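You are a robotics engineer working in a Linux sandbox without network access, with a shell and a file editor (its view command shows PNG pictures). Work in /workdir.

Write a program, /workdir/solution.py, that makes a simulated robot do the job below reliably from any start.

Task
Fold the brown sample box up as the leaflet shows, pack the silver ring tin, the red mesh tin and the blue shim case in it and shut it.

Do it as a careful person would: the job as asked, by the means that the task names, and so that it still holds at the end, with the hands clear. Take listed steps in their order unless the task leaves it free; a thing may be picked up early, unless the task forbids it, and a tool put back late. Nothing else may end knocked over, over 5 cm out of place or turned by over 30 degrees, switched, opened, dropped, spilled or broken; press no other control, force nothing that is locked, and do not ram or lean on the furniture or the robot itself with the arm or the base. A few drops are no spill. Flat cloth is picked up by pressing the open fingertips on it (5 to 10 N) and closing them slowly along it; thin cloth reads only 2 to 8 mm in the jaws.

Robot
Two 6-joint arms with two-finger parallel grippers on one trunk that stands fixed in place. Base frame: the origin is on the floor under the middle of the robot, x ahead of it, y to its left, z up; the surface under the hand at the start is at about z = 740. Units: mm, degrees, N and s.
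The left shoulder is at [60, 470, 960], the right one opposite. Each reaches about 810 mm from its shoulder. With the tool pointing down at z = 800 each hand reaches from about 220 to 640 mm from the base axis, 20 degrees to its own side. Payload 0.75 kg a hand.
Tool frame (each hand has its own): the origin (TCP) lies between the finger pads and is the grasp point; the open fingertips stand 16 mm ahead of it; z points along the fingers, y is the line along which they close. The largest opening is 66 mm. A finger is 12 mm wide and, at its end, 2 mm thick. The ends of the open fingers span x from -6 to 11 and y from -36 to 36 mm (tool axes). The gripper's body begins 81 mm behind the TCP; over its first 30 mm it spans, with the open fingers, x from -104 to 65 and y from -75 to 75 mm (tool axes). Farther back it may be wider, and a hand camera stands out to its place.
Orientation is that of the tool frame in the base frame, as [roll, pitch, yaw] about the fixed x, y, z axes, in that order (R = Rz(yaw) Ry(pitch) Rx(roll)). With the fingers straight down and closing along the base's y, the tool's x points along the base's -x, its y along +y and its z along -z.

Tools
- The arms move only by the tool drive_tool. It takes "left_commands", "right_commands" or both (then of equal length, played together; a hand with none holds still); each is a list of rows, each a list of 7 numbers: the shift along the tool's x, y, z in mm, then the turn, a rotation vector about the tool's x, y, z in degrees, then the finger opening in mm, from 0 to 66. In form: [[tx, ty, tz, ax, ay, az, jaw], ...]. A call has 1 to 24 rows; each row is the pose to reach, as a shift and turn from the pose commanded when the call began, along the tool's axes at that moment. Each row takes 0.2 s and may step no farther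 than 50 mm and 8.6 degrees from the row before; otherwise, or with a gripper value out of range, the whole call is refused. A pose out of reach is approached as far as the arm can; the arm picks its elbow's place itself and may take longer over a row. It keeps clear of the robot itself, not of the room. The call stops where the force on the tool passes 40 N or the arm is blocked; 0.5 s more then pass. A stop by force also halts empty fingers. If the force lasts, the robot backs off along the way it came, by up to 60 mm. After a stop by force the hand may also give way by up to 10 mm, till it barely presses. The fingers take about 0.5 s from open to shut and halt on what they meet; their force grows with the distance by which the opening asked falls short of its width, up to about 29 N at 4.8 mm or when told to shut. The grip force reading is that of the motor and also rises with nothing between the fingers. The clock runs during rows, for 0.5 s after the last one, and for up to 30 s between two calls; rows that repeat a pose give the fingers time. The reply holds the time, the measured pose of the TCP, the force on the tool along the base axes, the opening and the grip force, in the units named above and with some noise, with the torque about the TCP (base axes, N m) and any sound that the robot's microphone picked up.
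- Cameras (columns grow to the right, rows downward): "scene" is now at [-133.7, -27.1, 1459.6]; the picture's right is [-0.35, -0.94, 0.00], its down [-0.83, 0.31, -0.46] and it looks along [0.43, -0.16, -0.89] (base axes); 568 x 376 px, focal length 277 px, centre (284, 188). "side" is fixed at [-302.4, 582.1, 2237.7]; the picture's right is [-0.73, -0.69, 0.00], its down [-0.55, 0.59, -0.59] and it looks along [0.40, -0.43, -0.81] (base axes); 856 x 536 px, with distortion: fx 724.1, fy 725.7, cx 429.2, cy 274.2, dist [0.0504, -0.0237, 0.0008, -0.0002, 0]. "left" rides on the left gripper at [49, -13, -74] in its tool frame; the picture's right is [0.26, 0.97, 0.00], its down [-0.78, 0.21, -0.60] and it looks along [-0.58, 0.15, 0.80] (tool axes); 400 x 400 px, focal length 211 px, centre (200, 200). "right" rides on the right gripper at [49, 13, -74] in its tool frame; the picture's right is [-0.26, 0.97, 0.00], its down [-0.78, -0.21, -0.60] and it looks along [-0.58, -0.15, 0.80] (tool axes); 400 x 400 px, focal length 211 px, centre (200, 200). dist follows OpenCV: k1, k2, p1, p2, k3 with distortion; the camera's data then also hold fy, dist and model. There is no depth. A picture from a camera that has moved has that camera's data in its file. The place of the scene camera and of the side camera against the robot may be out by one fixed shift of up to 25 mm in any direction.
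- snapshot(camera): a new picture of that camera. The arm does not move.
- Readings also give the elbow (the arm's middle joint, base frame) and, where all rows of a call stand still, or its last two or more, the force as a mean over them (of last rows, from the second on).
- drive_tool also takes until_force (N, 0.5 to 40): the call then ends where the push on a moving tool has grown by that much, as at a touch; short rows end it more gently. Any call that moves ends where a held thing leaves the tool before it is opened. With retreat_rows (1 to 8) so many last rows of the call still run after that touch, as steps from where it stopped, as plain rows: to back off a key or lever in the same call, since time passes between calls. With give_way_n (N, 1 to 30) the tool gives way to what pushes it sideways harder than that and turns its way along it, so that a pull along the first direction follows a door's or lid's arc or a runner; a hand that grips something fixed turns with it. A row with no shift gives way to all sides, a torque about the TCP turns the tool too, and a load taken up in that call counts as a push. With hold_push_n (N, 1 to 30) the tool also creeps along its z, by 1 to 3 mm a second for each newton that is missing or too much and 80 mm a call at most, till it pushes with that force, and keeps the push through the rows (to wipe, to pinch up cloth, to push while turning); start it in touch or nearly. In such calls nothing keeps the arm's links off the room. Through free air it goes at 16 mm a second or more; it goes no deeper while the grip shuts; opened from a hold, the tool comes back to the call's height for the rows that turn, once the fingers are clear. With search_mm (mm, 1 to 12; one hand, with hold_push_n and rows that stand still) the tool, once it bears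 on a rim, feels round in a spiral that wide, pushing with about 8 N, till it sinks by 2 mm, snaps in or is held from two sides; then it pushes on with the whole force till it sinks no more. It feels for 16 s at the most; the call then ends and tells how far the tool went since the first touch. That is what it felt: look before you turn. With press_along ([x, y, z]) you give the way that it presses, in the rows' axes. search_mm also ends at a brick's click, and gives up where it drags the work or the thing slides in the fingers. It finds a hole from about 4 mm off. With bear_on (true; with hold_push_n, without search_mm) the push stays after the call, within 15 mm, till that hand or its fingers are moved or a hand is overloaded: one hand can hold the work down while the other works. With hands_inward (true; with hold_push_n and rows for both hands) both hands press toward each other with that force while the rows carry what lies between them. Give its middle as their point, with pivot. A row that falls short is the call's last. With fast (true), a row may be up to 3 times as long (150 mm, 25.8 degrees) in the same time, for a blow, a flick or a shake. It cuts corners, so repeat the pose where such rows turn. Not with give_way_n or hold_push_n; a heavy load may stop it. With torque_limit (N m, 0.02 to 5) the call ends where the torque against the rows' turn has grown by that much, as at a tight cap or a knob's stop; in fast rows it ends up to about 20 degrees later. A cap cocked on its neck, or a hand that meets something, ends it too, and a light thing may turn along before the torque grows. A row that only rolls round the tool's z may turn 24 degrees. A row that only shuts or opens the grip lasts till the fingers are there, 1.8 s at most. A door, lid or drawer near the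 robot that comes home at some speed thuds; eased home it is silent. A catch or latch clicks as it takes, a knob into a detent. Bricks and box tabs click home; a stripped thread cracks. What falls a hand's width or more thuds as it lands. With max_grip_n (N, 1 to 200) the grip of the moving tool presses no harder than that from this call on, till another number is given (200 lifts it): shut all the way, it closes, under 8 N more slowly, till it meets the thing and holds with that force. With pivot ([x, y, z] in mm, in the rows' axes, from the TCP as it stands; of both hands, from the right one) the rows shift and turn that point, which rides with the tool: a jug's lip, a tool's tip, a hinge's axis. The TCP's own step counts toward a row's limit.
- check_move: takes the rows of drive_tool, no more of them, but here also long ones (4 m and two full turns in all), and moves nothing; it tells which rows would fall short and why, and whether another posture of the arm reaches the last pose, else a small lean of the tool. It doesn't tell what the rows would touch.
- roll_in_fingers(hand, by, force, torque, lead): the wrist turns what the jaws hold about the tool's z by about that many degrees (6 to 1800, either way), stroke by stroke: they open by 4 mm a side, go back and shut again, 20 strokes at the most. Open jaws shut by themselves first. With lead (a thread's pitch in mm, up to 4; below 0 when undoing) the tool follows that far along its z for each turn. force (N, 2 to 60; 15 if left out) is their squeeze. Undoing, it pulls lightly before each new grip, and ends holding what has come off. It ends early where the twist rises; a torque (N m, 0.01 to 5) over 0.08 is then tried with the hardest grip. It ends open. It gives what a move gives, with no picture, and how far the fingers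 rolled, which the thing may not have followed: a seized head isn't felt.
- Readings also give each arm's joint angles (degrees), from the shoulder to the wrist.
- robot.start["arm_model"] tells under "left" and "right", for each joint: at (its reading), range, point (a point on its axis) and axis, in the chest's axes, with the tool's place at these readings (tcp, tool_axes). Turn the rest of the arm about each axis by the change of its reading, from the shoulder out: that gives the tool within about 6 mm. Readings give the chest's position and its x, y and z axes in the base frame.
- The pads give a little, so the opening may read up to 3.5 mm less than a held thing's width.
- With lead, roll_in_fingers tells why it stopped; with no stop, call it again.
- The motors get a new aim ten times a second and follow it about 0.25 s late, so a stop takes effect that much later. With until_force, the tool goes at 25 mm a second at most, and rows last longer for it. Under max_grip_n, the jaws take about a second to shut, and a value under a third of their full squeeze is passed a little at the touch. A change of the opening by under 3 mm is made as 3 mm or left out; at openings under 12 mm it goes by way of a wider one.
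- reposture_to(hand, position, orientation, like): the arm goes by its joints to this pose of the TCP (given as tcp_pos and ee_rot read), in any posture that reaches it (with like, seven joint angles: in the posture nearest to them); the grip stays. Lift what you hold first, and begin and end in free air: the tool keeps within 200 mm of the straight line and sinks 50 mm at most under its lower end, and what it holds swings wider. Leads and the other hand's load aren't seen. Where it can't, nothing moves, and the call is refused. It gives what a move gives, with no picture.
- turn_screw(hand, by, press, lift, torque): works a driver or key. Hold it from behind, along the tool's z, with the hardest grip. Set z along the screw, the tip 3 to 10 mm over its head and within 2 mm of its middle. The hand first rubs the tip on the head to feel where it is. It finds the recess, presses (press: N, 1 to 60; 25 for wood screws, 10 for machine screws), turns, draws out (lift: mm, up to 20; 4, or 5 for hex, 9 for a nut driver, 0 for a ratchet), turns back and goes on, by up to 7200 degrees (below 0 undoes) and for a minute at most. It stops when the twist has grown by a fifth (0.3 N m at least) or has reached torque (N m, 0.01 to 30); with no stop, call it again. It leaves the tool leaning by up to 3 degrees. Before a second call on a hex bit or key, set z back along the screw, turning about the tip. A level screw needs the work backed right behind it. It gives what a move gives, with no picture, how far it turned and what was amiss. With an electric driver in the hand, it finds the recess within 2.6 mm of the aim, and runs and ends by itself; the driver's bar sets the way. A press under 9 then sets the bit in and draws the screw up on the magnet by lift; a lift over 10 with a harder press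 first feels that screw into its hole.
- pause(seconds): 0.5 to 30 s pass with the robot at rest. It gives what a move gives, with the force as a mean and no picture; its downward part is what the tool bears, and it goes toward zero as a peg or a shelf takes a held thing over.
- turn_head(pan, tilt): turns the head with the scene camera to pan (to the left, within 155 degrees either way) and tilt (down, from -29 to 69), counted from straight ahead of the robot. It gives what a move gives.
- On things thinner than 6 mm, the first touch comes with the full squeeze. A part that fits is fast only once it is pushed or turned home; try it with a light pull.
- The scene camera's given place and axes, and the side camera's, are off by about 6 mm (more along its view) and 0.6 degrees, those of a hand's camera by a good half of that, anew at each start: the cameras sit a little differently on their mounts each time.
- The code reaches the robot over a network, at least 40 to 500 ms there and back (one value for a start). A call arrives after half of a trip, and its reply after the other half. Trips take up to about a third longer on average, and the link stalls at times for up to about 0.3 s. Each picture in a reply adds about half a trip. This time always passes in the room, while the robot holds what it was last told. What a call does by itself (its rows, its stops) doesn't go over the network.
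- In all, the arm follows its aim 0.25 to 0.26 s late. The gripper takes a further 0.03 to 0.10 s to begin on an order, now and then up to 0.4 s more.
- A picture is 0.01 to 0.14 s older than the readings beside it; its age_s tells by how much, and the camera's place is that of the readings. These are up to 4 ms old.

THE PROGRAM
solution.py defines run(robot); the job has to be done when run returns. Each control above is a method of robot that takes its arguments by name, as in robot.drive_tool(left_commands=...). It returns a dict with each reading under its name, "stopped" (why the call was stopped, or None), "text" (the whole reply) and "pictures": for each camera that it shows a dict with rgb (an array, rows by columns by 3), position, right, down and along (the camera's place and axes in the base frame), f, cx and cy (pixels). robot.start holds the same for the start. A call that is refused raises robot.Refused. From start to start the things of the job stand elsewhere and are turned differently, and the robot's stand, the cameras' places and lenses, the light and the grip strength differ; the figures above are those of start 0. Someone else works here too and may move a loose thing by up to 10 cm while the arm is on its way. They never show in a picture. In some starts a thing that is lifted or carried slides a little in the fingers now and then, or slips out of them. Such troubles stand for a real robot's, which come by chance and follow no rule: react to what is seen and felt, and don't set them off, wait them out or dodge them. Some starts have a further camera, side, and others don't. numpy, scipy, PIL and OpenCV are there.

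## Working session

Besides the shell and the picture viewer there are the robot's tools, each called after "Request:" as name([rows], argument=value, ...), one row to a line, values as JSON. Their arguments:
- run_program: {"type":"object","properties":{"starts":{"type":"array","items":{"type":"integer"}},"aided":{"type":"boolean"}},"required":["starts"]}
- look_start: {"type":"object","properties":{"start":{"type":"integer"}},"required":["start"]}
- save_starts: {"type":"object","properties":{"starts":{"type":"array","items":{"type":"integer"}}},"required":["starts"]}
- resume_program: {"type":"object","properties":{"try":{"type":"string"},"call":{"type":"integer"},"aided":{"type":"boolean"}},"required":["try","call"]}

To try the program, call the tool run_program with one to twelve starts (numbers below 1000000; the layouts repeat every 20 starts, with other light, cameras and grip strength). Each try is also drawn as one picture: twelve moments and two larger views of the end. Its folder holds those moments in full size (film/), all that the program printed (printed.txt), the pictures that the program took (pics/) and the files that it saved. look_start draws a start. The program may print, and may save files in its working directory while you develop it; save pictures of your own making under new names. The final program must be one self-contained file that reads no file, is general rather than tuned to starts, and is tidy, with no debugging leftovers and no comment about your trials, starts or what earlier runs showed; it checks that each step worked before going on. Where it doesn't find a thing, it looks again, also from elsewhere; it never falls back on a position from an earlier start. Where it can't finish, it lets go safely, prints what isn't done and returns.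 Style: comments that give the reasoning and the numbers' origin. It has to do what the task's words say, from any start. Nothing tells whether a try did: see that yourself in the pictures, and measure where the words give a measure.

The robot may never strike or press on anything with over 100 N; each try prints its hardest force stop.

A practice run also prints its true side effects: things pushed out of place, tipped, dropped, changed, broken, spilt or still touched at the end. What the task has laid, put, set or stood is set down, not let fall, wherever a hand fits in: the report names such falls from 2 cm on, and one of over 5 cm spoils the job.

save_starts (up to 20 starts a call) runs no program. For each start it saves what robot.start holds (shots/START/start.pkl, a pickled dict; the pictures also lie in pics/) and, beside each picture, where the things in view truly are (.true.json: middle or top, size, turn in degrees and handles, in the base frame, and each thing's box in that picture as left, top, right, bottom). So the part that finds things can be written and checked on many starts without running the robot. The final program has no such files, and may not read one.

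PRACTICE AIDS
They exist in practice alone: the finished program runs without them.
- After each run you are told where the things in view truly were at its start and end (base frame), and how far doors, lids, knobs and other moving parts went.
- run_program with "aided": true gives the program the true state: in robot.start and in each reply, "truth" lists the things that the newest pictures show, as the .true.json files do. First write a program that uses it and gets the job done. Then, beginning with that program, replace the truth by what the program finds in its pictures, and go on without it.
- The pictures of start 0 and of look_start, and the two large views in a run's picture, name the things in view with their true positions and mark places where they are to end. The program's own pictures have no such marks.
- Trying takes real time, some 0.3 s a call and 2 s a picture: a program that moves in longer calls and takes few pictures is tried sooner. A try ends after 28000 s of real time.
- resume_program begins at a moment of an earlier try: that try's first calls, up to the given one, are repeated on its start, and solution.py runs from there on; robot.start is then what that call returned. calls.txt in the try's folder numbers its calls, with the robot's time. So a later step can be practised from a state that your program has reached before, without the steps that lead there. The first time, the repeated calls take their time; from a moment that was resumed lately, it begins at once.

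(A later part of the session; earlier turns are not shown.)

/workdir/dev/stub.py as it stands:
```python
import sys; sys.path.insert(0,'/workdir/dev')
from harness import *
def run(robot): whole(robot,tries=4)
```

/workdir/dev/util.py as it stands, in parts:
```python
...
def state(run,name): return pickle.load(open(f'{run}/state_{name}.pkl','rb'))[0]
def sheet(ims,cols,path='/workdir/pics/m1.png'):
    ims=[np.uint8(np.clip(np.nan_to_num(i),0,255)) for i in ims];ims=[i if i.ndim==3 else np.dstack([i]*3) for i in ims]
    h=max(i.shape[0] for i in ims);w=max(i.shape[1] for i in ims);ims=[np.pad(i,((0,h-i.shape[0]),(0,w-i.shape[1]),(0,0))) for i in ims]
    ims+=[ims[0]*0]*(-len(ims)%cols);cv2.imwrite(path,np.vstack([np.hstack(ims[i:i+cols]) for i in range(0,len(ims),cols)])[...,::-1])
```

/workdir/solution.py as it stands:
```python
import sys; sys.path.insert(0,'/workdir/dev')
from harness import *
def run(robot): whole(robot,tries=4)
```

Request:
run_program(starts=[41,42,43,44,45,46])

```text
start 41: the program ran to its end; ended at 1260 s after 418 calls; force stops 2, the hardest at 42 N; side effects: none; picture: runs/067_start41/film.png
truly, at the start (base frame, mm): brown sample box middle [294.0, -82.0, 741.0], turned -84.0 degrees; silver ring tin middle [272.0, 80.0, 749.0], turned -120.0 degrees; brown sample box inside top [296.0, -82.0, 743.0], turned -84.0 degrees; red mesh tin middle [373.0, -280.0, 749.0], turned -94.0 degrees; blue shim case middle [397.0, 102.0, 749.0], turned -68.0 degrees; brown sample box left back ear middle [373.0, 39.0, 741.0], turned to 0.0 degrees (shut 90.0, open 0.0); brown sample box left side middle [283.0, 30.0, 741.0], turned to 0.0 degrees (shut 90.0, open 0.0); brown sample box right back ear middle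 [395.0, -186.0, 741.0], turned to 0.0 degrees (shut 90.0, open 0.0); brown sample box left lid wing middle [462.0, 38.0, 741.0], turned to 0.0 degrees (shut 90.0, open 0.0); brown sample box right side middle [305.0, -195.0, 741.0], turned to 0.0 degrees (shut 90.0, open 0.0); brown sample box right lid wing middle [483.0, -167.0, 741.0], turned to 0.0 degrees (shut 90.0, open 0.0); brown sample box back wall middle [385.0, -73.0, 741.0], turned to -0.0 degrees (shut 90.0, open 0.0); brown sample box left front ear middle [191.0, 21.0, 741.0], turned to -0.0 degrees (shut 90.0, open 0.0); brown sample box lid middle [470.0, -65.0, 741.0], turned to -0.0 degrees (shut 90.0, open 0.0); brown sample box right front ear middle [213.0, -204.0, 741.0], turned to -0.0 degrees (shut 90.0, open 0.0); brown sample box front wall middle [204.0, -91.0, 741.0], turned to -0.0 degrees (shut 90.0, open 0.0)
truly, at the end (base frame, mm): brown sample box middle [442.0, -62.0, 742.0], turned -73.0 degrees; silver ring tin middle [243.0, 150.0, 749.0], turned -75.0 degrees; brown sample box inside top [444.0, -61.0, 743.0], turned -73.0 degrees; red mesh tin middle [271.0, -373.0, 749.0], turned -93.0 degrees; blue shim case middle [326.0, 146.0, 749.0], turned -91.0 degrees; brown sample box right front ear middle [399.0, -143.0, 763.0], turned to 89.5 degrees (shut 90.0, open 0.0); brown sample box left side middle [415.0, 26.0, 763.0], turned to 89.8 degrees (shut 90.0, open 0.0); brown sample box left front ear middle [360.0, -20.0, 763.0], turned to 89.5 degrees (shut 90.0, open 0.0); brown sample box wall top middle [379.0, -82.0, 784.0], turned to 93.4 degrees (shut 90.0, open 0.0); brown sample box front wall middle [376.0, -83.0, 763.0], turned to 89.3 degrees (shut 90.0,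 open 0.0); brown sample box right side middle [470.0, -149.0, 763.0], turned to 89.9 degrees (shut 90.0, open 0.0); brown sample box inner wall middle [383.0, -81.0, 763.0], turned to 85.6 degrees (shut 90.0, open 0.0); brown sample box left back ear middle [493.0, 27.0, 763.0], turned to 67.5 degrees (shut 90.0, open 0.0); brown sample box left lid wing middle [582.0, 90.0, 742.0], turned to 1.0 degrees (shut 90.0, open 0.0); sample box leaflet middle [604.0, -491.0, 873.0], turned -85.0 degrees; brown sample box right back ear middle [527.0, -106.0, 763.0], turned to 84.8 degrees (shut 90.0, open 0.0)
truly, parts that move: brown sample box left back ear turns from 90 (shut) to 0 (open) degrees: 0 at the start, -26.3 to 140.8 on the way, 67.5 at the end; brown sample box left side turns from 90 (shut) to 0 (open) degrees: 0 at the start, 0 to 145.4 on the way, 89.8 at the end; brown sample box right back ear turns from 90 (shut) to 0 (open) degrees: 0 at the start, -32.6 to 143.6 on the way, 84.8 at the end; brown sample box left lid wing turns from 90 (shut) to 0 (open) degrees: 0 at the start, 0 to 1.1 on the way, 1 at the end; brown sample box right side turns from 90 (shut) to 0 (open) degrees: 0 at the start, 0 to 147.6 on the way, 89.9 at the end; brown sample box right lid wing turns from 90 (shut) to 0 (open) degrees: 0 at the start, 0 to 0 on the way, 0 at the end; brown sample box back wall turns from 90 (shut) to 0 (open) degrees: -0 at the start, -0.4 to 0.5 on the way, -0 at the end; brown sample box left front ear turns from 90 (shut) to 0 (open) degrees: -0 at the start, -26.3 to 141 on the way, 89.5 at the end
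fold_front: stopped in row 4 (right hand): the force on the tool passed its limit at 40 N (the readings are from after the stop); the commanded pose is now the measured one
fold_front: the tabs did not click home
fold_front: the tabs did not click home
fold_front: stopped in row 14 (right hand): the force on the tool passed its limit at 42 N (the readings are from after the stop); the commanded pose is now the measured one
Not done: the front wall, the back wall's crease, the left wing, the flap, the right wing, the back wall, packing the silver ring tin, packing the red mesh tin, packing the blue shim case, shutting the lid

start 42: the program ran to its end; ended at 1579 s after 497 calls; force stops 0; side effects: none; picture: runs/067_start42/film.png
truly, at the start (base frame, mm): brown sample box middle [340.0, -176.0, 741.0], turned -87.0 degrees; silver ring tin middle [226.0, 64.0, 749.0], turned -67.0 degrees; brown sample box inside top [342.0, -176.0, 743.0], turned -87.0 degrees; red mesh tin middle [407.0, -389.0, 749.0], turned -113.0 degrees; blue shim case middle [373.0, 60.0, 749.0], turned -58.0 degrees; sample box leaflet middle [598.0, -496.0, 873.0], turned -79.0 degrees; brown sample box left side middle [335.0, -63.0, 741.0], turned to 0.0 degrees (shut 90.0, open 0.0); brown sample box left front ear middle [242.0, -67.0, 741.0], turned to -0.0 degrees (shut 90.0, open 0.0); brown sample box right side middle [346.0, -289.0, 741.0], turned to 0.0 degrees (shut 90.0, open 0.0); brown sample box right back ear middle [436.0, -284.0, 741.0], turned to 0.0 degrees (shut 90.0, open 0.0); brown sample box left back ear middle [425.0, -59.0, 741.0], turned to 0.0 degrees (shut 90.0, open 0.0); brown sample box front wall middle [250.0, -180.0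, 741.0], turned to -0.0 degrees (shut 90.0, open 0.0); brown sample box right front ear middle [253.0, -293.0, 741.0], turned to -0.0 degrees (shut 90.0, open 0.0); brown sample box wall top middle [225.0, -181.0, 741.0], turned to -0.0 degrees (shut 90.0, open 0.0); brown sample box right lid wing middle [524.0, -270.0, 741.0], turned to 0.0 degrees (shut 90.0, open 0.0); brown sample box inner wall middle [200.0, -182.0, 741.0], turned to 0.0 degrees (shut 90.0, open 0.0)
truly, at the end (base frame, mm): brown sample box middle [304.0, -3.0, 741.0], turned -79.0 degrees; silver ring tin middle [281.0, 42.0, 752.0], turned -172.0 degrees; brown sample box inside top [306.0, -3.0, 743.0], turned -79.0 degrees; red mesh tin middle [296.0, -56.0, 752.0], turned 174.0 degrees; blue shim case middle [333.0, -3.0, 752.0], turned -78.0 degrees; brown sample box left lid wing middle [292.0, 82.0, 769.0], turned to 94.0 degrees (shut 90.0, open 0.0); brown sample box left side middle [286.0, 87.0, 763.0], turned to 89.4 degrees (shut 90.0, open 0.0); brown sample box left back ear middle [356.0, 76.0, 763.0], turned to 89.3 degrees (shut 90.0, open 0.0); brown sample box left front ear middle [227.0, 48.0, 763.0], turned to 89.5 degrees (shut 90.0, open 0.0); brown sample box lid middle [311.0, -2.0, 785.0], turned to 92.4 degrees (shut 90.0, open 0.0); brown sample box right side middle [321.0, -93.0, 763.0], turned to 89.4 degrees (shut 90.0, open 0.0); brown sample box back wall middle [373.0, 10.0, 763.0], turned to 87.0 degrees (shut 90.0, open 0.0); brown sample box right lid wing middle [325.0, -86.0, 769.0], turned to 94.4 degrees (shut 90.0, open 0.0); brown sample box wall top middle [239.0, -16.0, 785.0], turned to 87.9 degrees (shut 90.0, open 0.0); brown sample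 box right front ear middle [252.0, -79.0, 763.0], turned to 89.5 degrees (shut 90.0, open 0.0); brown sample box lid flap middle [247.0, -14.0, 769.0], turned to 86.9 degrees (shut 90.0, open 0.0)
truly, parts that move: brown sample box left side turns from 90 (shut) to 0 (open) degrees: 0 at the start, 0 to 146.8 on the way, 89.4 at the end; brown sample box left front ear turns from 90 (shut) to 0 (open) degrees: -0 at the start, -29.1 to 144.9 on the way, 89.5 at the end; brown sample box right side turns from 90 (shut) to 0 (open) degrees: 0 at the start, 0 to 147.2 on the way, 89.4 at the end; brown sample box right back ear turns from 90 (shut) to 0 (open) degrees: 0 at the start, -30.7 to 140.8 on the way, 89.3 at the end; brown sample box left back ear turns from 90 (shut) to 0 (open) degrees: 0 at the start, -29 to 137.6 on the way, 89.3 at the end; brown sample box front wall turns from 90 (shut) to 0 (open) degrees: -0 at the start, -0.1 to 91.3 on the way, 89.3 at the end; brown sample box right front ear turns from 90 (shut) to 0 (open) degrees: -0 at the start, -30.7 to 139 on the way, 89.5 at the end; brown sample box wall top turns from 90 (shut) to 0 (open) degrees: -0 at the start, -0.1 to 98.3 on the way, 87.9 at the end
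The box is folded, packed and shut.

start 43: the program ran to its end; ended at 1399 s after 480 calls; force stops 0; side effects: none; picture: runs/067_start43/film.png
truly, at the start (base frame, mm): brown sample box middle [311.0, -135.0, 741.0], turned -91.0 degrees; silver ring tin middle [241.0, 65.0, 749.0], turned -72.0 degrees; brown sample box inside top [313.0, -135.0, 743.0], turned -91.0 degrees; red mesh tin middle [337.0, -388.0, 749.0], turned -90.0 degrees; blue shim case middle [520.0, 38.0, 749.0], turned -89.0 degrees; sample box leaflet middle [547.0, -507.0, 873.0], turned -81.0 degrees; brown sample box right back ear middle [400.0, -249.0, 741.0], turned to 0.0 degrees (shut 90.0, open 0.0); brown sample box left side middle [312.0, -22.0, 741.0], turned to 0.0 degrees (shut 90.0, open 0.0); brown sample box left front ear middle [219.0, -21.0, 741.0], turned to -0.0 degrees (shut 90.0, open 0.0); brown sample box right lid wing middle [489.0, -240.0, 741.0], turned to 0.0 degrees (shut 90.0, open 0.0); brown sample box right side middle [310.0, -248.0, 741.0], turned to 0.0 degrees (shut 90.0, open 0.0); brown sample box left back ear middle [402.0, -23.0, 741.0], turned to 0.0 degrees (shut 90.0, open 0.0); brown sample box front wall middle [220.0, -134.0, 741.0], turned to -0.0 degrees (shut 90.0, open 0.0); brown sample box wall top middle [195.0, -134.0, 741.0], turned to -0.0 degrees (shut 90.0, open 0.0); brown sample box back wall middle [402.0, -136.0, 741.0], turned to -0.0 degrees (shut 90.0, open 0.0); brown sample box inner wall middle [171.0, -133.0, 741.0], turned to -0.0 degrees (shut 90.0, open 0.0)
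truly, at the end (base frame, mm): brown sample box middle [303.0, 0.0, 741.0], turned -79.0 degrees; silver ring tin middle [281.0, 44.0, 752.0], turned -116.0 degrees; brown sample box inside top [305.0, 0.0, 743.0], turned -79.0 degrees; red mesh tin middle [297.0, -54.0, 752.0], turned -120.0 degrees; blue shim case middle [333.0, 1.0, 752.0], turned -79.0 degrees; brown sample box left side middle [286.0, 90.0, 763.0], turned to 89.4 degrees (shut 90.0, open 0.0); brown sample box left lid wing middle [292.0, 83.0, 769.0], turned to 100.7 degrees (shut 90.0, open 0.0); brown sample box left back ear middle [356.0, 78.0, 763.0], turned to 89.3 degrees (shut 90.0, open 0.0); brown sample box left front ear middle [227.0, 51.0, 763.0], turned to 89.5 degrees (shut 90.0, open 0.0); brown sample box lid middle [310.0, 1.0, 785.0], turned to 92.6 degrees (shut 90.0, open 0.0); brown sample box back wall middle [372.0, 13.0, 763.0], turned to 87.1 degrees (shut 90.0, open 0.0); brown sample box wall top middle [238.0, -12.0, 785.0], turned to 88.7 degrees (shut 90.0, open 0.0); brown sample box right side middle [320.0, -90.0, 763.0], turned to 89.6 degrees (shut 90.0, open 0.0); brown sample box right lid wing middle [323.0, -83.0, 769.0], turned to 96.4 degrees (shut 90.0, open 0.0); brown sample box lid flap middle [247.0, -11.0, 768.0], turned to 86.7 degrees (shut 90.0, open 0.0); brown sample box right front ear middle [250.0, -76.0, 763.0], turned to 89.5 degrees (shut 90.0, open 0.0)
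truly, parts that move: brown sample box right back ear turns from 90 (shut) to 0 (open) degrees: 0 at the start, -37.8 to 141.2 on the way, 89.3 at the end; brown sample box left side turns from 90 (shut) to 0 (open) degrees: 0 at the start, 0 to 147.1 on the way, 89.4 at the end; brown sample box left front ear turns from 90 (shut) to 0 (open) degrees: -0 at the start, -30.5 to 141.6 on the way, 89.5 at the end; brown sample box right lid wing turns from 90 (shut) to 0 (open) degrees: 0 at the start, 0 to 162.1 on the way, 96.4 at the end; brown sample box right side turns from 90 (shut) to 0 (open) degrees: 0 at the start, 0 to 148.8 on the way, 89.6 at the end; brown sample box left back ear turns from 90 (shut) to 0 (open) degrees: 0 at the start, -30.5 to 140.5 on the way, 89.3 at the end; brown sample box front wall turns from 90 (shut) to 0 (open) degrees: -0 at the start, -0.1 to 91.2 on the way, 89.3 at the end; brown sample box wall top turns from 90 (shut) to 0 (open) degrees: -0 at the start, -0 to 98.2 on the way, 88.7 at the end
The box is folded, packed and shut.

start 44: the program ran to its end; ended at 1675 s after 570 calls; force stops 0; side effects: none; picture: runs/067_start44/film.png
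truly, at the start (base frame, mm): brown sample box middle [360.0, -149.0, 741.0], turned -99.0 degrees; silver ring tin middle [274.0, 40.0, 749.0], turned -68.0 degrees; brown sample box inside top [362.0, -149.0, 743.0], turned -99.0 degrees; red mesh tin middle [314.0, -387.0, 749.0], turned -88.0 degrees; blue shim case middle [359.0, 65.0, 749.0], turned -75.0 degrees; brown sample box right back ear middle [432.0, -275.0, 741.0], turned to 0.0 degrees (shut 90.0, open 0.0); brown sample box right side middle [343.0, -261.0, 741.0], turned to 0.0 degrees (shut 90.0, open 0.0); brown sample box left front ear middle [286.0, -23.0, 741.0], turned to -0.0 degrees (shut 90.0, open 0.0); brown sample box right lid wing middle [521.0, -279.0, 741.0], turned to 0.0 degrees (shut 90.0, open 0.0); brown sample box right front ear middle [251.0, -246.0, 741.0], turned to -0.0 degrees (shut 90.0, open 0.0); brown sample box left side middle [378.0, -37.0, 741.0], turned to 0.0 degrees (shut 90.0, open 0.0); sample box leaflet middle [570.0, -536.0, 873.0], turned -83.0 degrees; brown sample box back wall middle [450.0, -163.0, 741.0], turned to -0.0 degrees (shut 90.0, open 0.0); brown sample box front wall middle [271.0, -135.0, 741.0], turned to -0.0 degrees (shut 90.0, open 0.0); brown sample box wall top middle [246.0, -131.0, 741.0], turned to -0.0 degrees (shut 90.0, open 0.0); brown sample box inner wall middle [222.0, -127.0, 741.0], turned to 0.0 degrees (shut 90.0, open 0.0)
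truly, at the end (base frame, mm): brown sample box middle [263.0, 5.0, 741.0], turned -82.0 degrees; silver ring tin middle [241.0, 52.0, 752.0], turned -88.0 degrees; brown sample box inside top [264.0, 6.0, 743.0], turned -82.0 degrees; red mesh tin middle [255.0, -49.0, 752.0], turned -91.0 degrees; blue shim case middle [292.0, 5.0, 752.0], turned -83.0 degrees; brown sample box left lid wing middle [406.0, 112.0, 811.0], turned to 94.4 degrees (shut 90.0, open 0.0); brown sample box left side middle [250.0, 96.0, 763.0], turned to 89.2 degrees (shut 90.0, open 0.0); brown sample box left back ear middle [321.0, 82.0, 763.0], turned to 83.2 degrees (shut 90.0, open 0.0); brown sample box left front ear middle [188.0, 61.0, 763.0], turned to 89.5 degrees (shut 90.0, open 0.0); brown sample box lid middle [423.0, 27.0, 795.0], turned to -2.1 degrees (shut 90.0, open 0.0); brown sample box back wall middle [349.0, 17.0, 753.0], turned to 31.3 degrees (shut 90.0, open 0.0); brown sample box right side middle [275.0, -85.0, 763.0], turned to 89.8 degrees (shut 90.0, open 0.0); brown sample box wall top middle [197.0, -3.0, 785.0], turned to 86.9 degrees (shut 90.0, open 0.0); brown sample box lid flap middle [491.0, 37.0, 838.0], turned to 12.8 degrees (shut 90.0, open 0.0); brown sample box inner wall middle [201.0, -3.0, 764.0], turned to 92.1 degrees (shut 90.0, open 0.0); brown sample box front wall middle [194.0, -4.0, 763.0], turned to 89.3 degrees (shut 90.0, open 0.0)
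truly, parts that move: brown sample box right back ear turns from 90 (shut) to 0 (open) degrees: 0 at the start, -43.8 to 142.1 on the way, 84.3 at the end; brown sample box right side turns from 90 (shut) to 0 (open) degrees: 0 at the start, 0 to 150.3 on the way, 89.8 at the end; brown sample box left front ear turns from 90 (shut) to 0 (open) degrees: -0 at the start, -27.9 to 143.5 on the way, 89.5 at the end; brown sample box right lid wing turns from 90 (shut) to 0 (open) degrees: 0 at the start, 0 to 172 on the way, 93.1 at the end; brown sample box right front ear turns from 90 (shut) to 0 (open) degrees: -0 at the start, -43.9 to 135.5 on the way, 89.5 at the end; brown sample box left side turns from 90 (shut) to 0 (open) degrees: 0 at the start, 0 to 146.2 on the way, 89.2 at the end; brown sample box back wall turns from 90 (shut) to 0 (open) degrees: -0 at the start, -0.6 to 90.6 on the way, 31.3 at the end; brown sample box front wall turns from 90 (shut) to 0 (open) degrees: -0 at the start, -0.1 to 92.5 on the way, 89.3 at the end
crease_back: the lid does not stand off the bench
shut: the box is not to be seen
shut: the box has moved
shut: the box is not to be seen
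shut: the box has moved
Not done: shutting the lid

start 45: the program ran to its end; ended at 1541 s after 509 calls; force stops 0; side effects: none; picture: runs/067_start45/film.png
truly, at the start (base frame, mm): brown sample box middle [337.0, -161.0, 741.0], turned -86.0 degrees; silver ring tin middle [308.0, 46.0, 749.0], turned -91.0 degrees; brown sample box inside top [339.0, -161.0, 743.0], turned -86.0 degrees; red mesh tin middle [252.0, -348.0, 749.0], turned -74.0 degrees; blue shim case middle [405.0, 63.0, 749.0], turned -54.0 degrees; sample box leaflet middle [538.0, -501.0, 873.0], turned -107.0 degrees; brown sample box right side middle [345.0, -274.0, 741.0], turned to 0.0 degrees (shut 90.0, open 0.0); brown sample box right back ear middle [435.0, -268.0, 741.0], turned to 0.0 degrees (shut 90.0, open 0.0); brown sample box right front ear middle [252.0, -280.0, 741.0], turned to -0.0 degrees (shut 90.0, open 0.0); brown sample box left side middle [330.0, -48.0, 741.0], turned to 0.0 degrees (shut 90.0, open 0.0); brown sample box left front ear middle [238.0, -54.0, 741.0], turned to -0.0 degrees (shut 90.0, open 0.0); brown sample box right lid wing middle [523.0, -252.0, 741.0], turned to 0.0 degrees (shut 90.0, open 0.0); brown sample box left back ear middle [420.0, -42.0, 741.0], turned to 0.0 degrees (shut 90.0, open 0.0); brown sample box back wall middle [428.0, -155.0, 741.0], turned to -0.0 degrees (shut 90.0, open 0.0); brown sample box front wall middle [247.0, -167.0, 741.0], turned to -0.0 degrees (shut 90.0, open 0.0); brown sample box wall top middle [222.0, -168.0, 741.0], turned to -0.0 degrees (shut 90.0, open 0.0)
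truly, at the end (base frame, mm): brown sample box middle [299.0, 1.0, 741.0], turned -80.0 degrees; silver ring tin middle [278.0, 48.0, 752.0], turned -123.0 degrees; brown sample box inside top [301.0, 1.0, 743.0], turned -80.0 degrees; red mesh tin middle [293.0, -54.0, 752.0], turned -44.0 degrees; blue shim case middle [329.0, -1.0, 752.0], turned -80.0 degrees; brown sample box left side middle [283.0, 91.0, 763.0], turned to 89.7 degrees (shut 90.0, open 0.0); brown sample box left lid wing middle [289.0, 86.0, 765.0], turned to 93.6 degrees (shut 90.0, open 0.0); brown sample box left back ear middle [352.0, 79.0, 763.0], turned to 89.3 degrees (shut 90.0, open 0.0); brown sample box left front ear middle [223.0, 52.0, 763.0], turned to 89.5 degrees (shut 90.0, open 0.0); brown sample box lid middle [306.0, 2.0, 782.0], turned to 95.3 degrees (shut 90.0, open 0.0); brown sample box back wall middle [368.0, 13.0, 763.0], turned to 87.3 degrees (shut 90.0, open 0.0); brown sample box wall top middle [234.0, -11.0, 785.0], turned to 88.5 degrees (shut 90.0, open 0.0); brown sample box right side middle [316.0, -89.0, 763.0], turned to 90.0 degrees (shut 90.0, open 0.0); brown sample box right lid wing middle [320.0, -82.0, 765.0], turned to 96.7 degrees (shut 90.0, open 0.0); brown sample box right front ear middle [246.0, -75.0, 763.0], turned to 89.5 degrees (shut 90.0, open 0.0); brown sample box lid flap middle [242.0, -10.0, 761.0], turned to 84.2 degrees (shut 90.0, open 0.0)
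truly, parts that move: brown sample box right side turns from 90 (shut) to 0 (open) degrees: 0 at the start, 0 to 150.6 on the way, 90 at the end; brown sample box right back ear turns from 90 (shut) to 0 (open) degrees: 0 at the start, -45 to 145.8 on the way, 89.4 at the end; brown sample box right front ear turns from 90 (shut) to 0 (open) degrees: -0 at the start, -45 to 138.1 on the way, 89.5 at the end; brown sample box left side turns from 90 (shut) to 0 (open) degrees: 0 at the start, 0 to 145.6 on the way, 89.7 at the end; brown sample box left front ear turns from 90 (shut) to 0 (open) degrees: -0 at the start, -26.7 to 138.8 on the way, 89.5 at the end; brown sample box right lid wing turns from 90 (shut) to 0 (open) degrees: 0 at the start, 0 to 162.8 on the way, 96.7 at the end; brown sample box left back ear turns from 90 (shut) to 0 (open) degrees: 0 at the start, -26.6 to 142 on the way, 89.3 at the end; brown sample box back wall turns from 90 (shut) to 0 (open) degrees: -0 at the start, -0.7 to 90.6 on the way, 87.3 at the end
The box is folded, packed and shut.

start 46: the program ran to its end; ended at 1590 s after 513 calls; force stops 0; side effects: none; picture: runs/067_start46/film.png
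truly, at the start (base frame, mm): brown sample box middle [398.0, -152.0, 741.0], turned -55.0 degrees; silver ring tin middle [312.0, 103.0, 749.0], turned -67.0 degrees; brown sample box inside top [399.0, -151.0, 743.0], turned -55.0 degrees; red mesh tin middle [282.0, -371.0, 749.0], turned -97.0 degrees; blue shim case middle [445.0, 102.0, 749.0], turned -91.0 degrees; brown sample box front wall middle [323.0, -204.0, 741.0], turned to -0.0 degrees (shut 90.0, open 0.0); brown sample box wall top middle [303.0, -218.0, 741.0], turned to -0.0 degrees (shut 90.0, open 0.0); brown sample box inner wall middle [283.0, -232.0, 741.0], turned to 0.0 degrees (shut 90.0, open 0.0); brown sample box right front ear middle [386.0, -297.0, 741.0], turned to -0.0 degrees (shut 90.0, open 0.0); brown sample box right side middle [462.0, -244.0, 741.0], turned to 0.0 degrees (shut 90.0, open 0.0); brown sample box left side middle [333.0, -59.0, 741.0], turned to 0.0 degrees (shut 90.0, open 0.0); brown sample box left back ear middle [407.0, -7.0, 741.0], turned to 0.0 degrees (shut 90.0, open 0.0); brown sample box left front ear middle [257.0, -112.0, 741.0], turned to -0.0 degrees (shut 90.0, open 0.0); brown sample box back wall middle [472.0, -100.0, 741.0], turned to -0.0 degrees (shut 90.0, open 0.0); brown sample box right back ear middle [536.0, -192.0, 741.0], turned to 0.0 degrees (shut 90.0, open 0.0); brown sample box left lid wing middle [485.0, 36.0, 741.0], turned to 0.0 degrees (shut 90.0, open 0.0)
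truly, at the end (base frame, mm): brown sample box middle [308.0, -4.0, 741.0], turned -79.0 degrees; silver ring tin middle [285.0, 44.0, 752.0], turned -56.0 degrees; brown sample box inside top [310.0, -4.0, 743.0], turned -79.0 degrees; red mesh tin middle [302.0, -62.0, 752.0], turned -67.0 degrees; blue shim case middle [337.0, -5.0, 752.0], turned -78.0 degrees; brown sample box left side middle [290.0, 86.0, 763.0], turned to 89.5 degrees (shut 90.0, open 0.0); brown sample box left lid wing middle [295.0, 81.0, 765.0], turned to 94.4 degrees (shut 90.0, open 0.0); brown sample box left back ear middle [360.0, 75.0, 763.0], turned to 89.5 degrees (shut 90.0, open 0.0); brown sample box left front ear middle [231.0, 46.0, 763.0], turned to 89.5 degrees (shut 90.0, open 0.0); brown sample box lid middle [314.0, -3.0, 781.0], turned to 93.9 degrees (shut 90.0, open 0.0); brown sample box back wall middle [376.0, 10.0, 763.0], turned to 89.1 degrees (shut 90.0, open 0.0); brown sample box right side middle [326.0, -94.0, 763.0], turned to 89.8 degrees (shut 90.0, open 0.0); brown sample box wall top middle [244.0, -17.0, 785.0], turned to 89.2 degrees (shut 90.0, open 0.0); brown sample box right lid wing middle [329.0, -87.0, 765.0], turned to 93.6 degrees (shut 90.0, open 0.0); brown sample box right front ear middle [256.0, -80.0, 763.0], turned to 89.5 degrees (shut 90.0, open 0.0); brown sample box inner wall middle [247.0, -16.0, 763.0], turned to 89.9 degrees (shut 90.0, open 0.0)
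truly, parts that move: brown sample box front wall turns from 90 (shut) to 0 (open) degrees: -0 at the start, -0 to 91.5 on the way, 89.3 at the end; brown sample box wall top turns from 90 (shut) to 0 (open) degrees: -0 at the start, -0 to 99 on the way, 89.2 at the end; brown sample box inner wall turns from 90 (shut) to 0 (open) degrees: 0 at the start, -0.3 to 107.1 on the way, 89.9 at the end; brown sample box right front ear turns from 90 (shut) to 0 (open) degrees: -0 at the start, -35 to 139.8 on the way, 89.5 at the end; brown sample box right side turns from 90 (shut) to 0 (open) degrees: 0 at the start, 0 to 148.1 on the way, 89.8 at the end; brown sample box left side turns from 90 (shut) to 0 (open) degrees: 0 at the start, 0 to 144.2 on the way, 89.5 at the end; brown sample box left back ear turns from 90 (shut) to 0 (open) degrees: 0 at the start, -23 to 141.1 on the way, 89.5 at the end; brown sample box left front ear turns from 90 (shut) to 0 (open) degrees: -0 at the start, -23 to 137.9 on the way, 89.5 at the end
The box is folded, packed and shut.
```

```bash
cd /workdir
cp dev/stub.py solution.py; ls runs/067_start41; grep -n "stopped\|click" runs/067_start41/calls.txt | cut -c1-220 | head -20; sed -n 285,305p runs/067_start41/calls.txt | cut -c1-160
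```

```text
calls.txt
film
film.png
pics
printed.txt
solution.py
285 827.1 s drive_tool
286 828.1 s drive_tool
287 830.0 s drive_tool
288 831.6 s drive_tool
289 834.0 s drive_tool
290 836.4 s drive_tool
291 839.2 s drive_tool
292 843.4 s drive_tool
293 845.8 s drive_tool
294 848.8 s drive_tool
295 853.2 s drive_tool
296 858.8 s pause
297 862.4 s drive_tool
298 863.9 s drive_tool
299 867.3 s drive_tool
300 870.3 s drive_tool
301 875.7 s drive_tool
302 876.5 s reposture_to
303 882.0 s drive_tool
304 884.2 s drive_tool
305 885.0 s reposture_to
```

Request:
run_program(starts=[41,44], aided=true)

```text
start 41: the program ran to its end; ended at 1370 s after 481 calls; force stops 0; side effects: none; picture: runs/068_start41/film.png
truly, at the start (base frame, mm): brown sample box middle [294.0, -82.0, 741.0], turned -84.0 degrees; silver ring tin middle [272.0, 80.0, 749.0], turned -120.0 degrees; brown sample box inside top [296.0, -82.0, 743.0], turned -84.0 degrees; red mesh tin middle [373.0, -280.0, 749.0], turned -94.0 degrees; blue shim case middle [397.0, 102.0, 749.0], turned -68.0 degrees; brown sample box left back ear middle [373.0, 39.0, 741.0], turned to 0.0 degrees (shut 90.0, open 0.0); brown sample box left side middle [283.0, 30.0, 741.0], turned to 0.0 degrees (shut 90.0, open 0.0); brown sample box right back ear middle [395.0, -186.0, 741.0], turned to 0.0 degrees (shut 90.0, open 0.0); brown sample box left lid wing middle [462.0, 38.0, 741.0], turned to 0.0 degrees (shut 90.0, open 0.0); brown sample box right side middle [305.0, -195.0, 741.0], turned to 0.0 degrees (shut 90.0, open 0.0); brown sample box right lid wing middle [483.0, -167.0, 741.0], turned to 0.0 degrees (shut 90.0, open 0.0); brown sample box back wall middle [385.0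, -73.0, 741.0], turned to -0.0 degrees (shut 90.0, open 0.0); brown sample box left front ear middle [191.0, 21.0, 741.0], turned to -0.0 degrees (shut 90.0, open 0.0); brown sample box lid middle [470.0, -65.0, 741.0], turned to -0.0 degrees (shut 90.0, open 0.0); brown sample box right front ear middle [213.0, -204.0, 741.0], turned to -0.0 degrees (shut 90.0, open 0.0); brown sample box front wall middle [204.0, -91.0, 741.0], turned to -0.0 degrees (shut 90.0, open 0.0)
truly, at the end (base frame, mm): brown sample box middle [299.0, -10.0, 741.0], turned -80.0 degrees; silver ring tin middle [276.0, 36.0, 752.0], turned -76.0 degrees; brown sample box inside top [300.0, -10.0, 743.0], turned -80.0 degrees; red mesh tin middle [292.0, -65.0, 752.0], turned -64.0 degrees; blue shim case middle [327.0, -13.0, 752.0], turned -80.0 degrees; brown sample box left side middle [283.0, 80.0, 763.0], turned to 89.5 degrees (shut 90.0, open 0.0); brown sample box left lid wing middle [288.0, 75.0, 767.0], turned to 93.7 degrees (shut 90.0, open 0.0); brown sample box left back ear middle [352.0, 68.0, 763.0], turned to 89.3 degrees (shut 90.0, open 0.0); brown sample box left front ear middle [223.0, 42.0, 763.0], turned to 89.5 degrees (shut 90.0, open 0.0); brown sample box lid middle [306.0, -9.0, 783.0], turned to 93.8 degrees (shut 90.0, open 0.0); brown sample box right side middle [314.0, -100.0, 763.0], turned to 89.7 degrees (shut 90.0, open 0.0); brown sample box right lid wing middle [318.0, -93.0, 767.0], turned to 95.9 degrees (shut 90.0, open 0.0); brown sample box right front ear middle [245.0, -85.0, 763.0], turned to 89.5 degrees (shut 90.0, open 0.0); brown sample box back wall middle [368.0, 2.0, 763.0], turned to 87.1 degrees (shut 90.0, open 0.0); brown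 sample box wall top middle [234.0, -22.0, 785.0], turned to 88.5 degrees (shut 90.0, open 0.0); brown sample box lid flap middle [242.0, -20.0, 765.0], turned to 85.7 degrees (shut 90.0, open 0.0)
truly, parts that move: brown sample box left back ear turns from 90 (shut) to 0 (open) degrees: 0 at the start, -27.9 to 141.3 on the way, 89.3 at the end; brown sample box left side turns from 90 (shut) to 0 (open) degrees: 0 at the start, 0 to 146.2 on the way, 89.5 at the end; brown sample box right back ear turns from 90 (shut) to 0 (open) degrees: 0 at the start, -34.5 to 144.6 on the way, 89.3 at the end; brown sample box left lid wing turns from 90 (shut) to 0 (open) degrees: 0 at the start, 0 to 157.5 on the way, 93.7 at the end; brown sample box right side turns from 90 (shut) to 0 (open) degrees: 0 at the start, 0 to 148 on the way, 89.7 at the end; brown sample box right lid wing turns from 90 (shut) to 0 (open) degrees: 0 at the start, 0 to 161.2 on the way, 95.9 at the end; brown sample box back wall turns from 90 (shut) to 0 (open) degrees: -0 at the start, -0.6 to 90.6 on the way, 87.1 at the end; brown sample box left front ear turns from 90 (shut) to 0 (open) degrees: -0 at the start, -27.9 to 142 on the way, 89.5 at the end

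start 44: the program ran to its end; ended at 1505 s after 508 calls; force stops 1, the hardest at 42 N; side effects: none; picture: runs/068_start44/film.png
truly, at the start (base frame, mm): brown sample box middle [360.0, -149.0, 741.0], turned -99.0 degrees; silver ring tin middle [274.0, 40.0, 749.0], turned -68.0 degrees; brown sample box inside top [362.0, -149.0, 743.0], turned -99.0 degrees; red mesh tin middle [314.0, -387.0, 749.0], turned -88.0 degrees; blue shim case middle [359.0, 65.0, 749.0], turned -75.0 degrees; brown sample box right back ear middle [432.0, -275.0, 741.0], turned to 0.0 degrees (shut 90.0, open 0.0); brown sample box right side middle [343.0, -261.0, 741.0], turned to 0.0 degrees (shut 90.0, open 0.0); brown sample box left front ear middle [286.0, -23.0, 741.0], turned to -0.0 degrees (shut 90.0, open 0.0); brown sample box right lid wing middle [521.0, -279.0, 741.0], turned to 0.0 degrees (shut 90.0, open 0.0); brown sample box right front ear middle [251.0, -246.0, 741.0], turned to -0.0 degrees (shut 90.0, open 0.0); brown sample box left side middle [378.0, -37.0, 741.0], turned to 0.0 degrees (shut 90.0, open 0.0); sample box leaflet middle [570.0, -536.0, 873.0], turned -83.0 degrees; brown sample box back wall middle [450.0, -163.0, 741.0], turned to -0.0 degrees (shut 90.0, open 0.0); brown sample box front wall middle [271.0, -135.0, 741.0], turned to -0.0 degrees (shut 90.0, open 0.0); brown sample box wall top middle [246.0, -131.0, 741.0], turned to -0.0 degrees (shut 90.0, open 0.0); brown sample box inner wall middle [222.0, -127.0, 741.0], turned to 0.0 degrees (shut 90.0, open 0.0)
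truly, at the end (base frame, mm): brown sample box middle [305.0, -9.0, 741.0], turned -80.0 degrees; silver ring tin middle [283.0, 38.0, 752.0], turned -84.0 degrees; brown sample box inside top [307.0, -8.0, 743.0], turned -80.0 degrees; red mesh tin middle [298.0, -61.0, 752.0], turned -88.0 degrees; blue shim case middle [336.0, -9.0, 752.0], turned -80.0 degrees; brown sample box left side middle [289.0, 82.0, 763.0], turned to 89.4 degrees (shut 90.0, open 0.0); brown sample box left lid wing middle [295.0, 77.0, 768.0], turned to 93.6 degrees (shut 90.0, open 0.0); brown sample box left back ear middle [359.0, 69.0, 763.0], turned to 89.3 degrees (shut 90.0, open 0.0); brown sample box left front ear middle [229.0, 44.0, 763.0], turned to 89.5 degrees (shut 90.0, open 0.0); brown sample box lid middle [312.0, -8.0, 784.0], turned to 93.4 degrees (shut 90.0, open 0.0); brown sample box right side middle [321.0, -99.0, 763.0], turned to 89.4 degrees (shut 90.0, open 0.0); brown sample box right lid wing middle [324.0, -92.0, 768.0], turned to 94.6 degrees (shut 90.0, open 0.0); brown sample box right front ear middle [251.0, -84.0, 763.0], turned to 89.5 degrees (shut 90.0, open 0.0); brown sample box wall top middle [240.0, -20.0, 785.0], turned to 87.6 degrees (shut 90.0, open 0.0); brown sample box back wall middle [374.0, 3.0, 763.0], turned to 87.1 degrees (shut 90.0, open 0.0); brown sample box lid flap middle [248.0, -19.0, 766.0], turned to 86.0 degrees (shut 90.0, open 0.0)
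truly, parts that move: brown sample box right back ear turns from 90 (shut) to 0 (open) degrees: 0 at the start, -39.2 to 139.8 on the way, 89.3 at the end; brown sample box right side turns from 90 (shut) to 0 (open) degrees: 0 at the start, 0 to 149.1 on the way, 89.4 at the end; brown sample box left front ear turns from 90 (shut) to 0 (open) degrees: -0 at the start, -28.3 to 140.9 on the way, 89.5 at the end; brown sample box right lid wing turns from 90 (shut) to 0 (open) degrees: 0 at the start, 0 to 158.6 on the way, 94.6 at the end; brown sample box right front ear turns from 90 (shut) to 0 (open) degrees: -0 at the start, -39.3 to 140.3 on the way, 89.5 at the end; brown sample box left side turns from 90 (shut) to 0 (open) degrees: 0 at the start, 0 to 146.7 on the way, 89.4 at the end; brown sample box back wall turns from 90 (shut) to 0 (open) degrees: -0 at the start, -0.7 to 90.6 on the way, 87.1 at the end; brown sample box front wall turns from 90 (shut) to 0 (open) degrees: -0 at the start, -0.1 to 91.3 on the way, 89.3 at the end
fold_front: stopped in row 14 (right hand): the force on the tool passed its limit at 42 N (the readings are from after the stop); the commanded pose is now the measured one
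```

```bash
cd /workdir && grep -n -A22 "roll r" runs/068_start44/log.txt | tail -32 | cut -c1-200 | sed 's/T\[.*t[0-9]* //' | head -14; for d in runs/06[2368]_*; do echo $d $(awk '/ low r/{f=1} f&&/pinched|pressing|eased/{match($0,/F \[[^]]*\]/);s=substr($0,RSTART+3,RLENGTH-4);split(s,a," ");printf "%s %d,%d,%d; ",substr($2,1,3),a[1],a[2],a[3]} f&&/click/{printf "CLICK%d ", gsub(/click/,"")} / pressed r/{f=0}' $d/log.txt); done | cut -c6-
```

```text
173-[287]   !! drive_tool ['stopped in row 14 (right hand): the force on the tool passed its limit at 42 N (the readings are from after the stop); the commanded pose is now the m']
174-[287] TROUBLE fold_front stopped in row 14 (right hand): the force on the tool passed its limit at 42 N (the readings are from after the stop); the commanded pose is now the measured one T[436, -5
175-[294] choose pressing_pose 10.54 [25, 25, -90]
176-[298] locate [-0.1  1.8  0.4] [444.8 -44.6  23.3] 0.95 145 front=52 inner=61 lbe=83 lfe=85 ls=87 rbe=82 rfe=86 rs=89 top=57
177-[298] gauge {'front': (51, 52, 52.5), 'top': (55, 57, 56.6)} 
178-[298] locate [-0.1 -0.1  0. ] [444.7 -44.8  23.3] 0.96 153 front=52 inner=61 lbe=83 lfe=85 ls=87 rbe=82 rfe=86 rs=89 top=57
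179:[301] roll r tip [-70.3 -41.2  51.5] err [-0.  -1.3  3.4] F [-12.8  -4.1  13.5] jaw 47.9 front=65 inner=61 lbe=83 lfe=87 ls=87 rbe=82 rfe=87 rs=88 top=56
180:[304] roll r tip [-54.5 -39.9  46.8] err [-3.1  0.2 -0.5] F [-18.5  -4.5   9.8] jaw 42.0 front=91 inner=60 lbe=83 lfe=92 ls=87 rbe=82 rfe=92 rs=88 top=56
181:[307] roll r tip [-57.3 -39.9  27.5] err [-6.7  1.4 -8.4] F [-7.9 -1.4  2.6] jaw 40.6 front=82 inner=67 lbe=83 lfe=89 ls=88 rbe=82 rfe=89 rs=88 top=60
182:[308] roll r tip [-58.6 -40.8  19. ] err [-3.8  1.5 -4.4] F [-10.6  -2.2   3.6] jaw 31.8 front=91 inner=77 lbe=83 lfe=90 ls=88 rbe=82 rfe=90 rs=88 top=67
183-[309] low r tip [-63.1 -43.    3.5] err [-4.6 -1.  -3.5] F [-2.9 -2.5  9.2] jaw 26.6 front=88 inner=85 lbe=83 lfe=89 ls=88 rbe=82 rfe=89 rs=88 top=77
184-[310] pinched 28.7 r tip [-68.7 -42.9   4. ] err [-3.2 -0.9 -3. ] F [ 7.9  1.5 18.2] jaw 8.4 front=90 inner=110 lbe=83 lfe=90 ls=88 rbe=82 rfe=90 rs=88 top=71
185-[311] eased 12.9 r tip [-68.9 -42.8   3.7] err [-3.4 -0.8 -3.3] F [3.5 0.6 4. ] jaw 8.8 front=90 inner=107 lbe=83 lfe=90 ls=88 rbe=82 rfe=90 rs=88 top=73
186-[312] free r tip [-66.  -41.6  57.4] err [-0.5  0.4 -1.6] F [ 0.2 -0.3 -5.4] jaw 23.8 front=90 inner=103 lbe=83 lfe=90 ls=88 rbe=82 rfe=90 rs=88 top=76
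062_start11 pin 4,1,21; eas 1,0,12; CLICK2 pre 7,1,27; pre 5,1,29;
062_start12 pin 0,0,21; CLICK2 eas -1,0,7; pre 0,1,27; pre 2,1,29;
062_start13 pin 7,2,20; CLICK2 eas 4,1,7; pre 3,1,28; pre 4,1,27;
062_start14 pin 0,0,22; CLICK2 eas 0,0,11; pre 5,3,26; pre 4,2,28;
062_start15 pin 7,3,16; eas 10,3,7; CLICK2 pre 6,3,27; pre 5,2,28;
062_start4 pin 5,1,20; CLICK2 eas 4,0,13; pre 5,2,33; pre 5,2,33;
063_start15 pin 10,3,17; eas 6,1,5; CLICK2 pre 3,1,26; pre 3,1,27;
063_start16
063_start17 pin 2,1,17; eas 4,1,8; CLICK2 pre 7,2,26; pre 6,2,26;
063_start18
063_start19 pin 1,0,17; CLICK2 eas 5,2,6; pre -1,1,25; pre 0,0,26;
063_start23 pin 8,3,17; eas 0,0,6; CLICK2 pre 1,1,28; pre 1,1,29;
066_start35 pin 8,3,16; eas 3,1,5; CLICK2 pre 3,1,31; pre 3,1,33;
066_start36 pin 11,2,15; eas 6,1,4; CLICK2 pre -3,-1,26; pre -1,0,27;
066_start38 pin 6,3,16; eas 0,0,5; CLICK2 pre 0,1,26; pre 1,1,27;
068_start41 pin 7,3,16; eas 0,0,1; CLICK2 pre 0,2,23; pre 2,1,23;
068_start44 pin -4,0,25; eas 0,0,11; pre 11,2,22; pre 10,3,23; pin 7,1,18; eas 3,0,4; CLICK2 pre 5,2,26; pre 4,2,27;
```

```bash
cd /workdir && ls runs/067_start44/pics | grep png | tr '\n' ' ' | cut -c1-1500; cat runs/067_start44/printed.txt; grep -n snapshot runs/067_start44/calls.txt | tail -45 | awk '{printf "%s(%s) ",$1,$2}'
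```

```text
000_left.png 000_right.png 000_scene.png 000_side.png 004_scene.png 006_right.png 009_right.png 011_right.png 014_right.png 016_right.png 019_right.png 022_right.png 024_right.png 028_right.png 032_left.png 034_left.png 036_left.png 039_left.png 041_left.png 044_left.png 047_left.png 049_left.png 052_left.png 056_left.png 060_left.png 064_right.png 068_left.png 082_left.png 084_left.png 101_left.png 115_right.png 122_right.png 133_right.png 142_right.png 151_left.png 164_left.png 172_left.png 180_left.png 189_left.png 198_right.png 206_right.png 215_left.png 227_left.png 236_right.png 245_right.png 253_right.png 268_right.png 274_right.png 287_right.png 301_right.png 309_right.png 336_right.png 342_right.png 359_left.png 364_right.png 381_left.png 393_left.png 407_left.png 421_left.png 424_right.png 431_right.png 447_right.png 462_right.png 464_right.png 479_left.png 481_left.png 484_left.png 499_left.png 502_right.png 505_right.png 519_right.png 522_left.png 524_left.png 539_left.png 541_left.png 576_left.png 578_left.png 580_left.png 583_left.png 585_left.png 588_left.png 622_left.png 624_left.png 626_left.png 629_left.png 631_left.png 
crease_back: the lid does not stand off the bench
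shut: the box is not to be seen
shut: the box has moved
shut: the box is not to be seen
shut: the box has moved
Not done: shutting the lid
176:176(484.6) 186:186(529.7) 194:194(553.2) 202:202(592.3) 209:209(613.3) 223:223(659.0) 229:229(677.7) 241:241(718.3) 253:253(763.9) 261:261(801.6) 286:286(877.8) 292:292(893.8) 308:308(942.4) 312:312(953.9) 328:328(1002.4) 340:340(1051.7) 353:353(1094.2) 366:366(1136.7) 369:369(1145.1) 376:376(1162.1) 391:391(1218.0) 405:405(1272.7) 407:407(1276.2) 421:421(1332.8) 423:423(1335.3) 426:426(1342.8) 441:441(1367.3) 444:444(1376.0) 446:446(1381.1) 460:460(1405.2) 463:463(1414.0) 465:465(1417.7) 480:480(1442.2) 482:482(1444.7) 515:515(1534.8) 517:517(1537.2) 519:519(1539.8) 522:522(1547.9) 524:524(1552.4) 527:527(1563.0) 560:560(1652.1) 562:562(1654.5) 564:564(1657.0) 567:567(1664.3) 569:569(1668.8) 
```

```bash
cd /workdir && cat > dev/pm.py <<'E'
"""montage of a run's own pictures: pm.py run n n n ..."""
import sys,glob,cv2,numpy as np
ims=[]
for n in sys.argv[2:]:
    f=glob.glob(f'/workdir/runs/{sys.argv[1]}/pics/{int(n):03d}_*.png')[0];i=cv2.resize(cv2.imread(f),(320,320),interpolation=cv2.INTER_AREA);cv2.putText(i,f.split('/')[-1][:-4],(4,16),0,.55,(0,0,255),2);ims.append(i)
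ims+=[ims[0]*0]*(-len(ims)%4);cv2.imwrite('/workdir/pics/m1.png',np.vstack([np.hstack(ims[i:i+4]) for i in range(0,len(ims),4)]))
E
python3 dev/pm.py 067_start44 336 359 364 381 393 407 421 447 462 479 541 576; grep -n -B14 "TROUBLE" runs/068_start44/log.txt | cut -c1-190 | sed 's/T\[.*t[0-9]* //; s/lbe.*rs=[0-9]*//'
```

```text
160-[269] === saved raised call 269 t 838.1 front=52  top=52
161-[272] roll r tip [-70.1 -39.5  49.6] err [0.2 0.5 1.4] F [-5.4 -1.4  5.5] jaw 48.6 front=74 inner=5  top=80
162-[273] roll r tip [-53.  -39.8  48.3] err [-1.6  0.3  1. ] F [-14.   -1.9   8.5] jaw 44.4 front=91 inner=6  top=68
163-[276] roll r tip [-54.9 -40.1  32.8] err [-4.3  1.2 -3.1] F [-7.5 -1.   5.5] jaw 40.2 front=91 inner=11  top=96
164-[277] roll r tip [-57.2 -40.8  26. ] err [-2.5  1.5  2.6] F [-13.6  -4.2  11.6] jaw 33.2 front=91 inner=31  top=99
165-[278]   !! drive_tool ['stopped in row 3 (right hand): the held thing left the tool; the commanded pose is now the measured one']
166-[280] low r tip [-60.8 -39.5  10.3] err [-2.3  2.5  3.3] F [-1.6 -0.7 16.7] jaw 25.2 front=91 inner=56  top=99
167-[281] pinched 17.9 r tip [-68.3 -39.7  10.1] err [-2.8  2.3  3.1] F [-4.  -0.3 25.3] jaw 10.1 front=90 inner=107  top=70
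168-[282] eased 11.3 r tip [-68.8 -39.5   8.6] err [-3.3  2.5  1.6] F [ 0.9  0.6 11.8] jaw 10.1 front=90 inner=108  top=70
169-[283] free r tip [-66.5 -39.9  56.3] err [-1.   2.1 -2.7] F [ 0.4 -0.1 -5. ] jaw 24.1 front=90 inner=108  top=70
170-[284] pressing r tip [-63.  -41.7  42.7] err [ 0.5  0.3 -4.3] F [11.1  2.8 22.3] jaw 0.0 front=90 inner=107  top=70
171-[285] pressing r tip [-62.9 -42.   41.9] err [ 0.6 -0.  -5.1] F [10.   3.2 23.1] jaw 0.0 front=90 inner=107  top=70
172-[286] pressed r tip [-63.5 -41.6  55.9] err [ 0.   0.4 -3.1] F [ 1.6  0.1 -4.3] jaw 0.0 front=90 inner=107  top=70
173-[287]   !! drive_tool ['stopped in row 14 (right hand): the force on the tool passed its limit at 42 N (the readings are from after the stop); the commanded pose is now the m']
174:[287] TROUBLE fold_front stopped in row 14 (right hand): the force on the tool passed its limit at 42 N (the readings are from after the stop); the commanded pose is now the measured one
```

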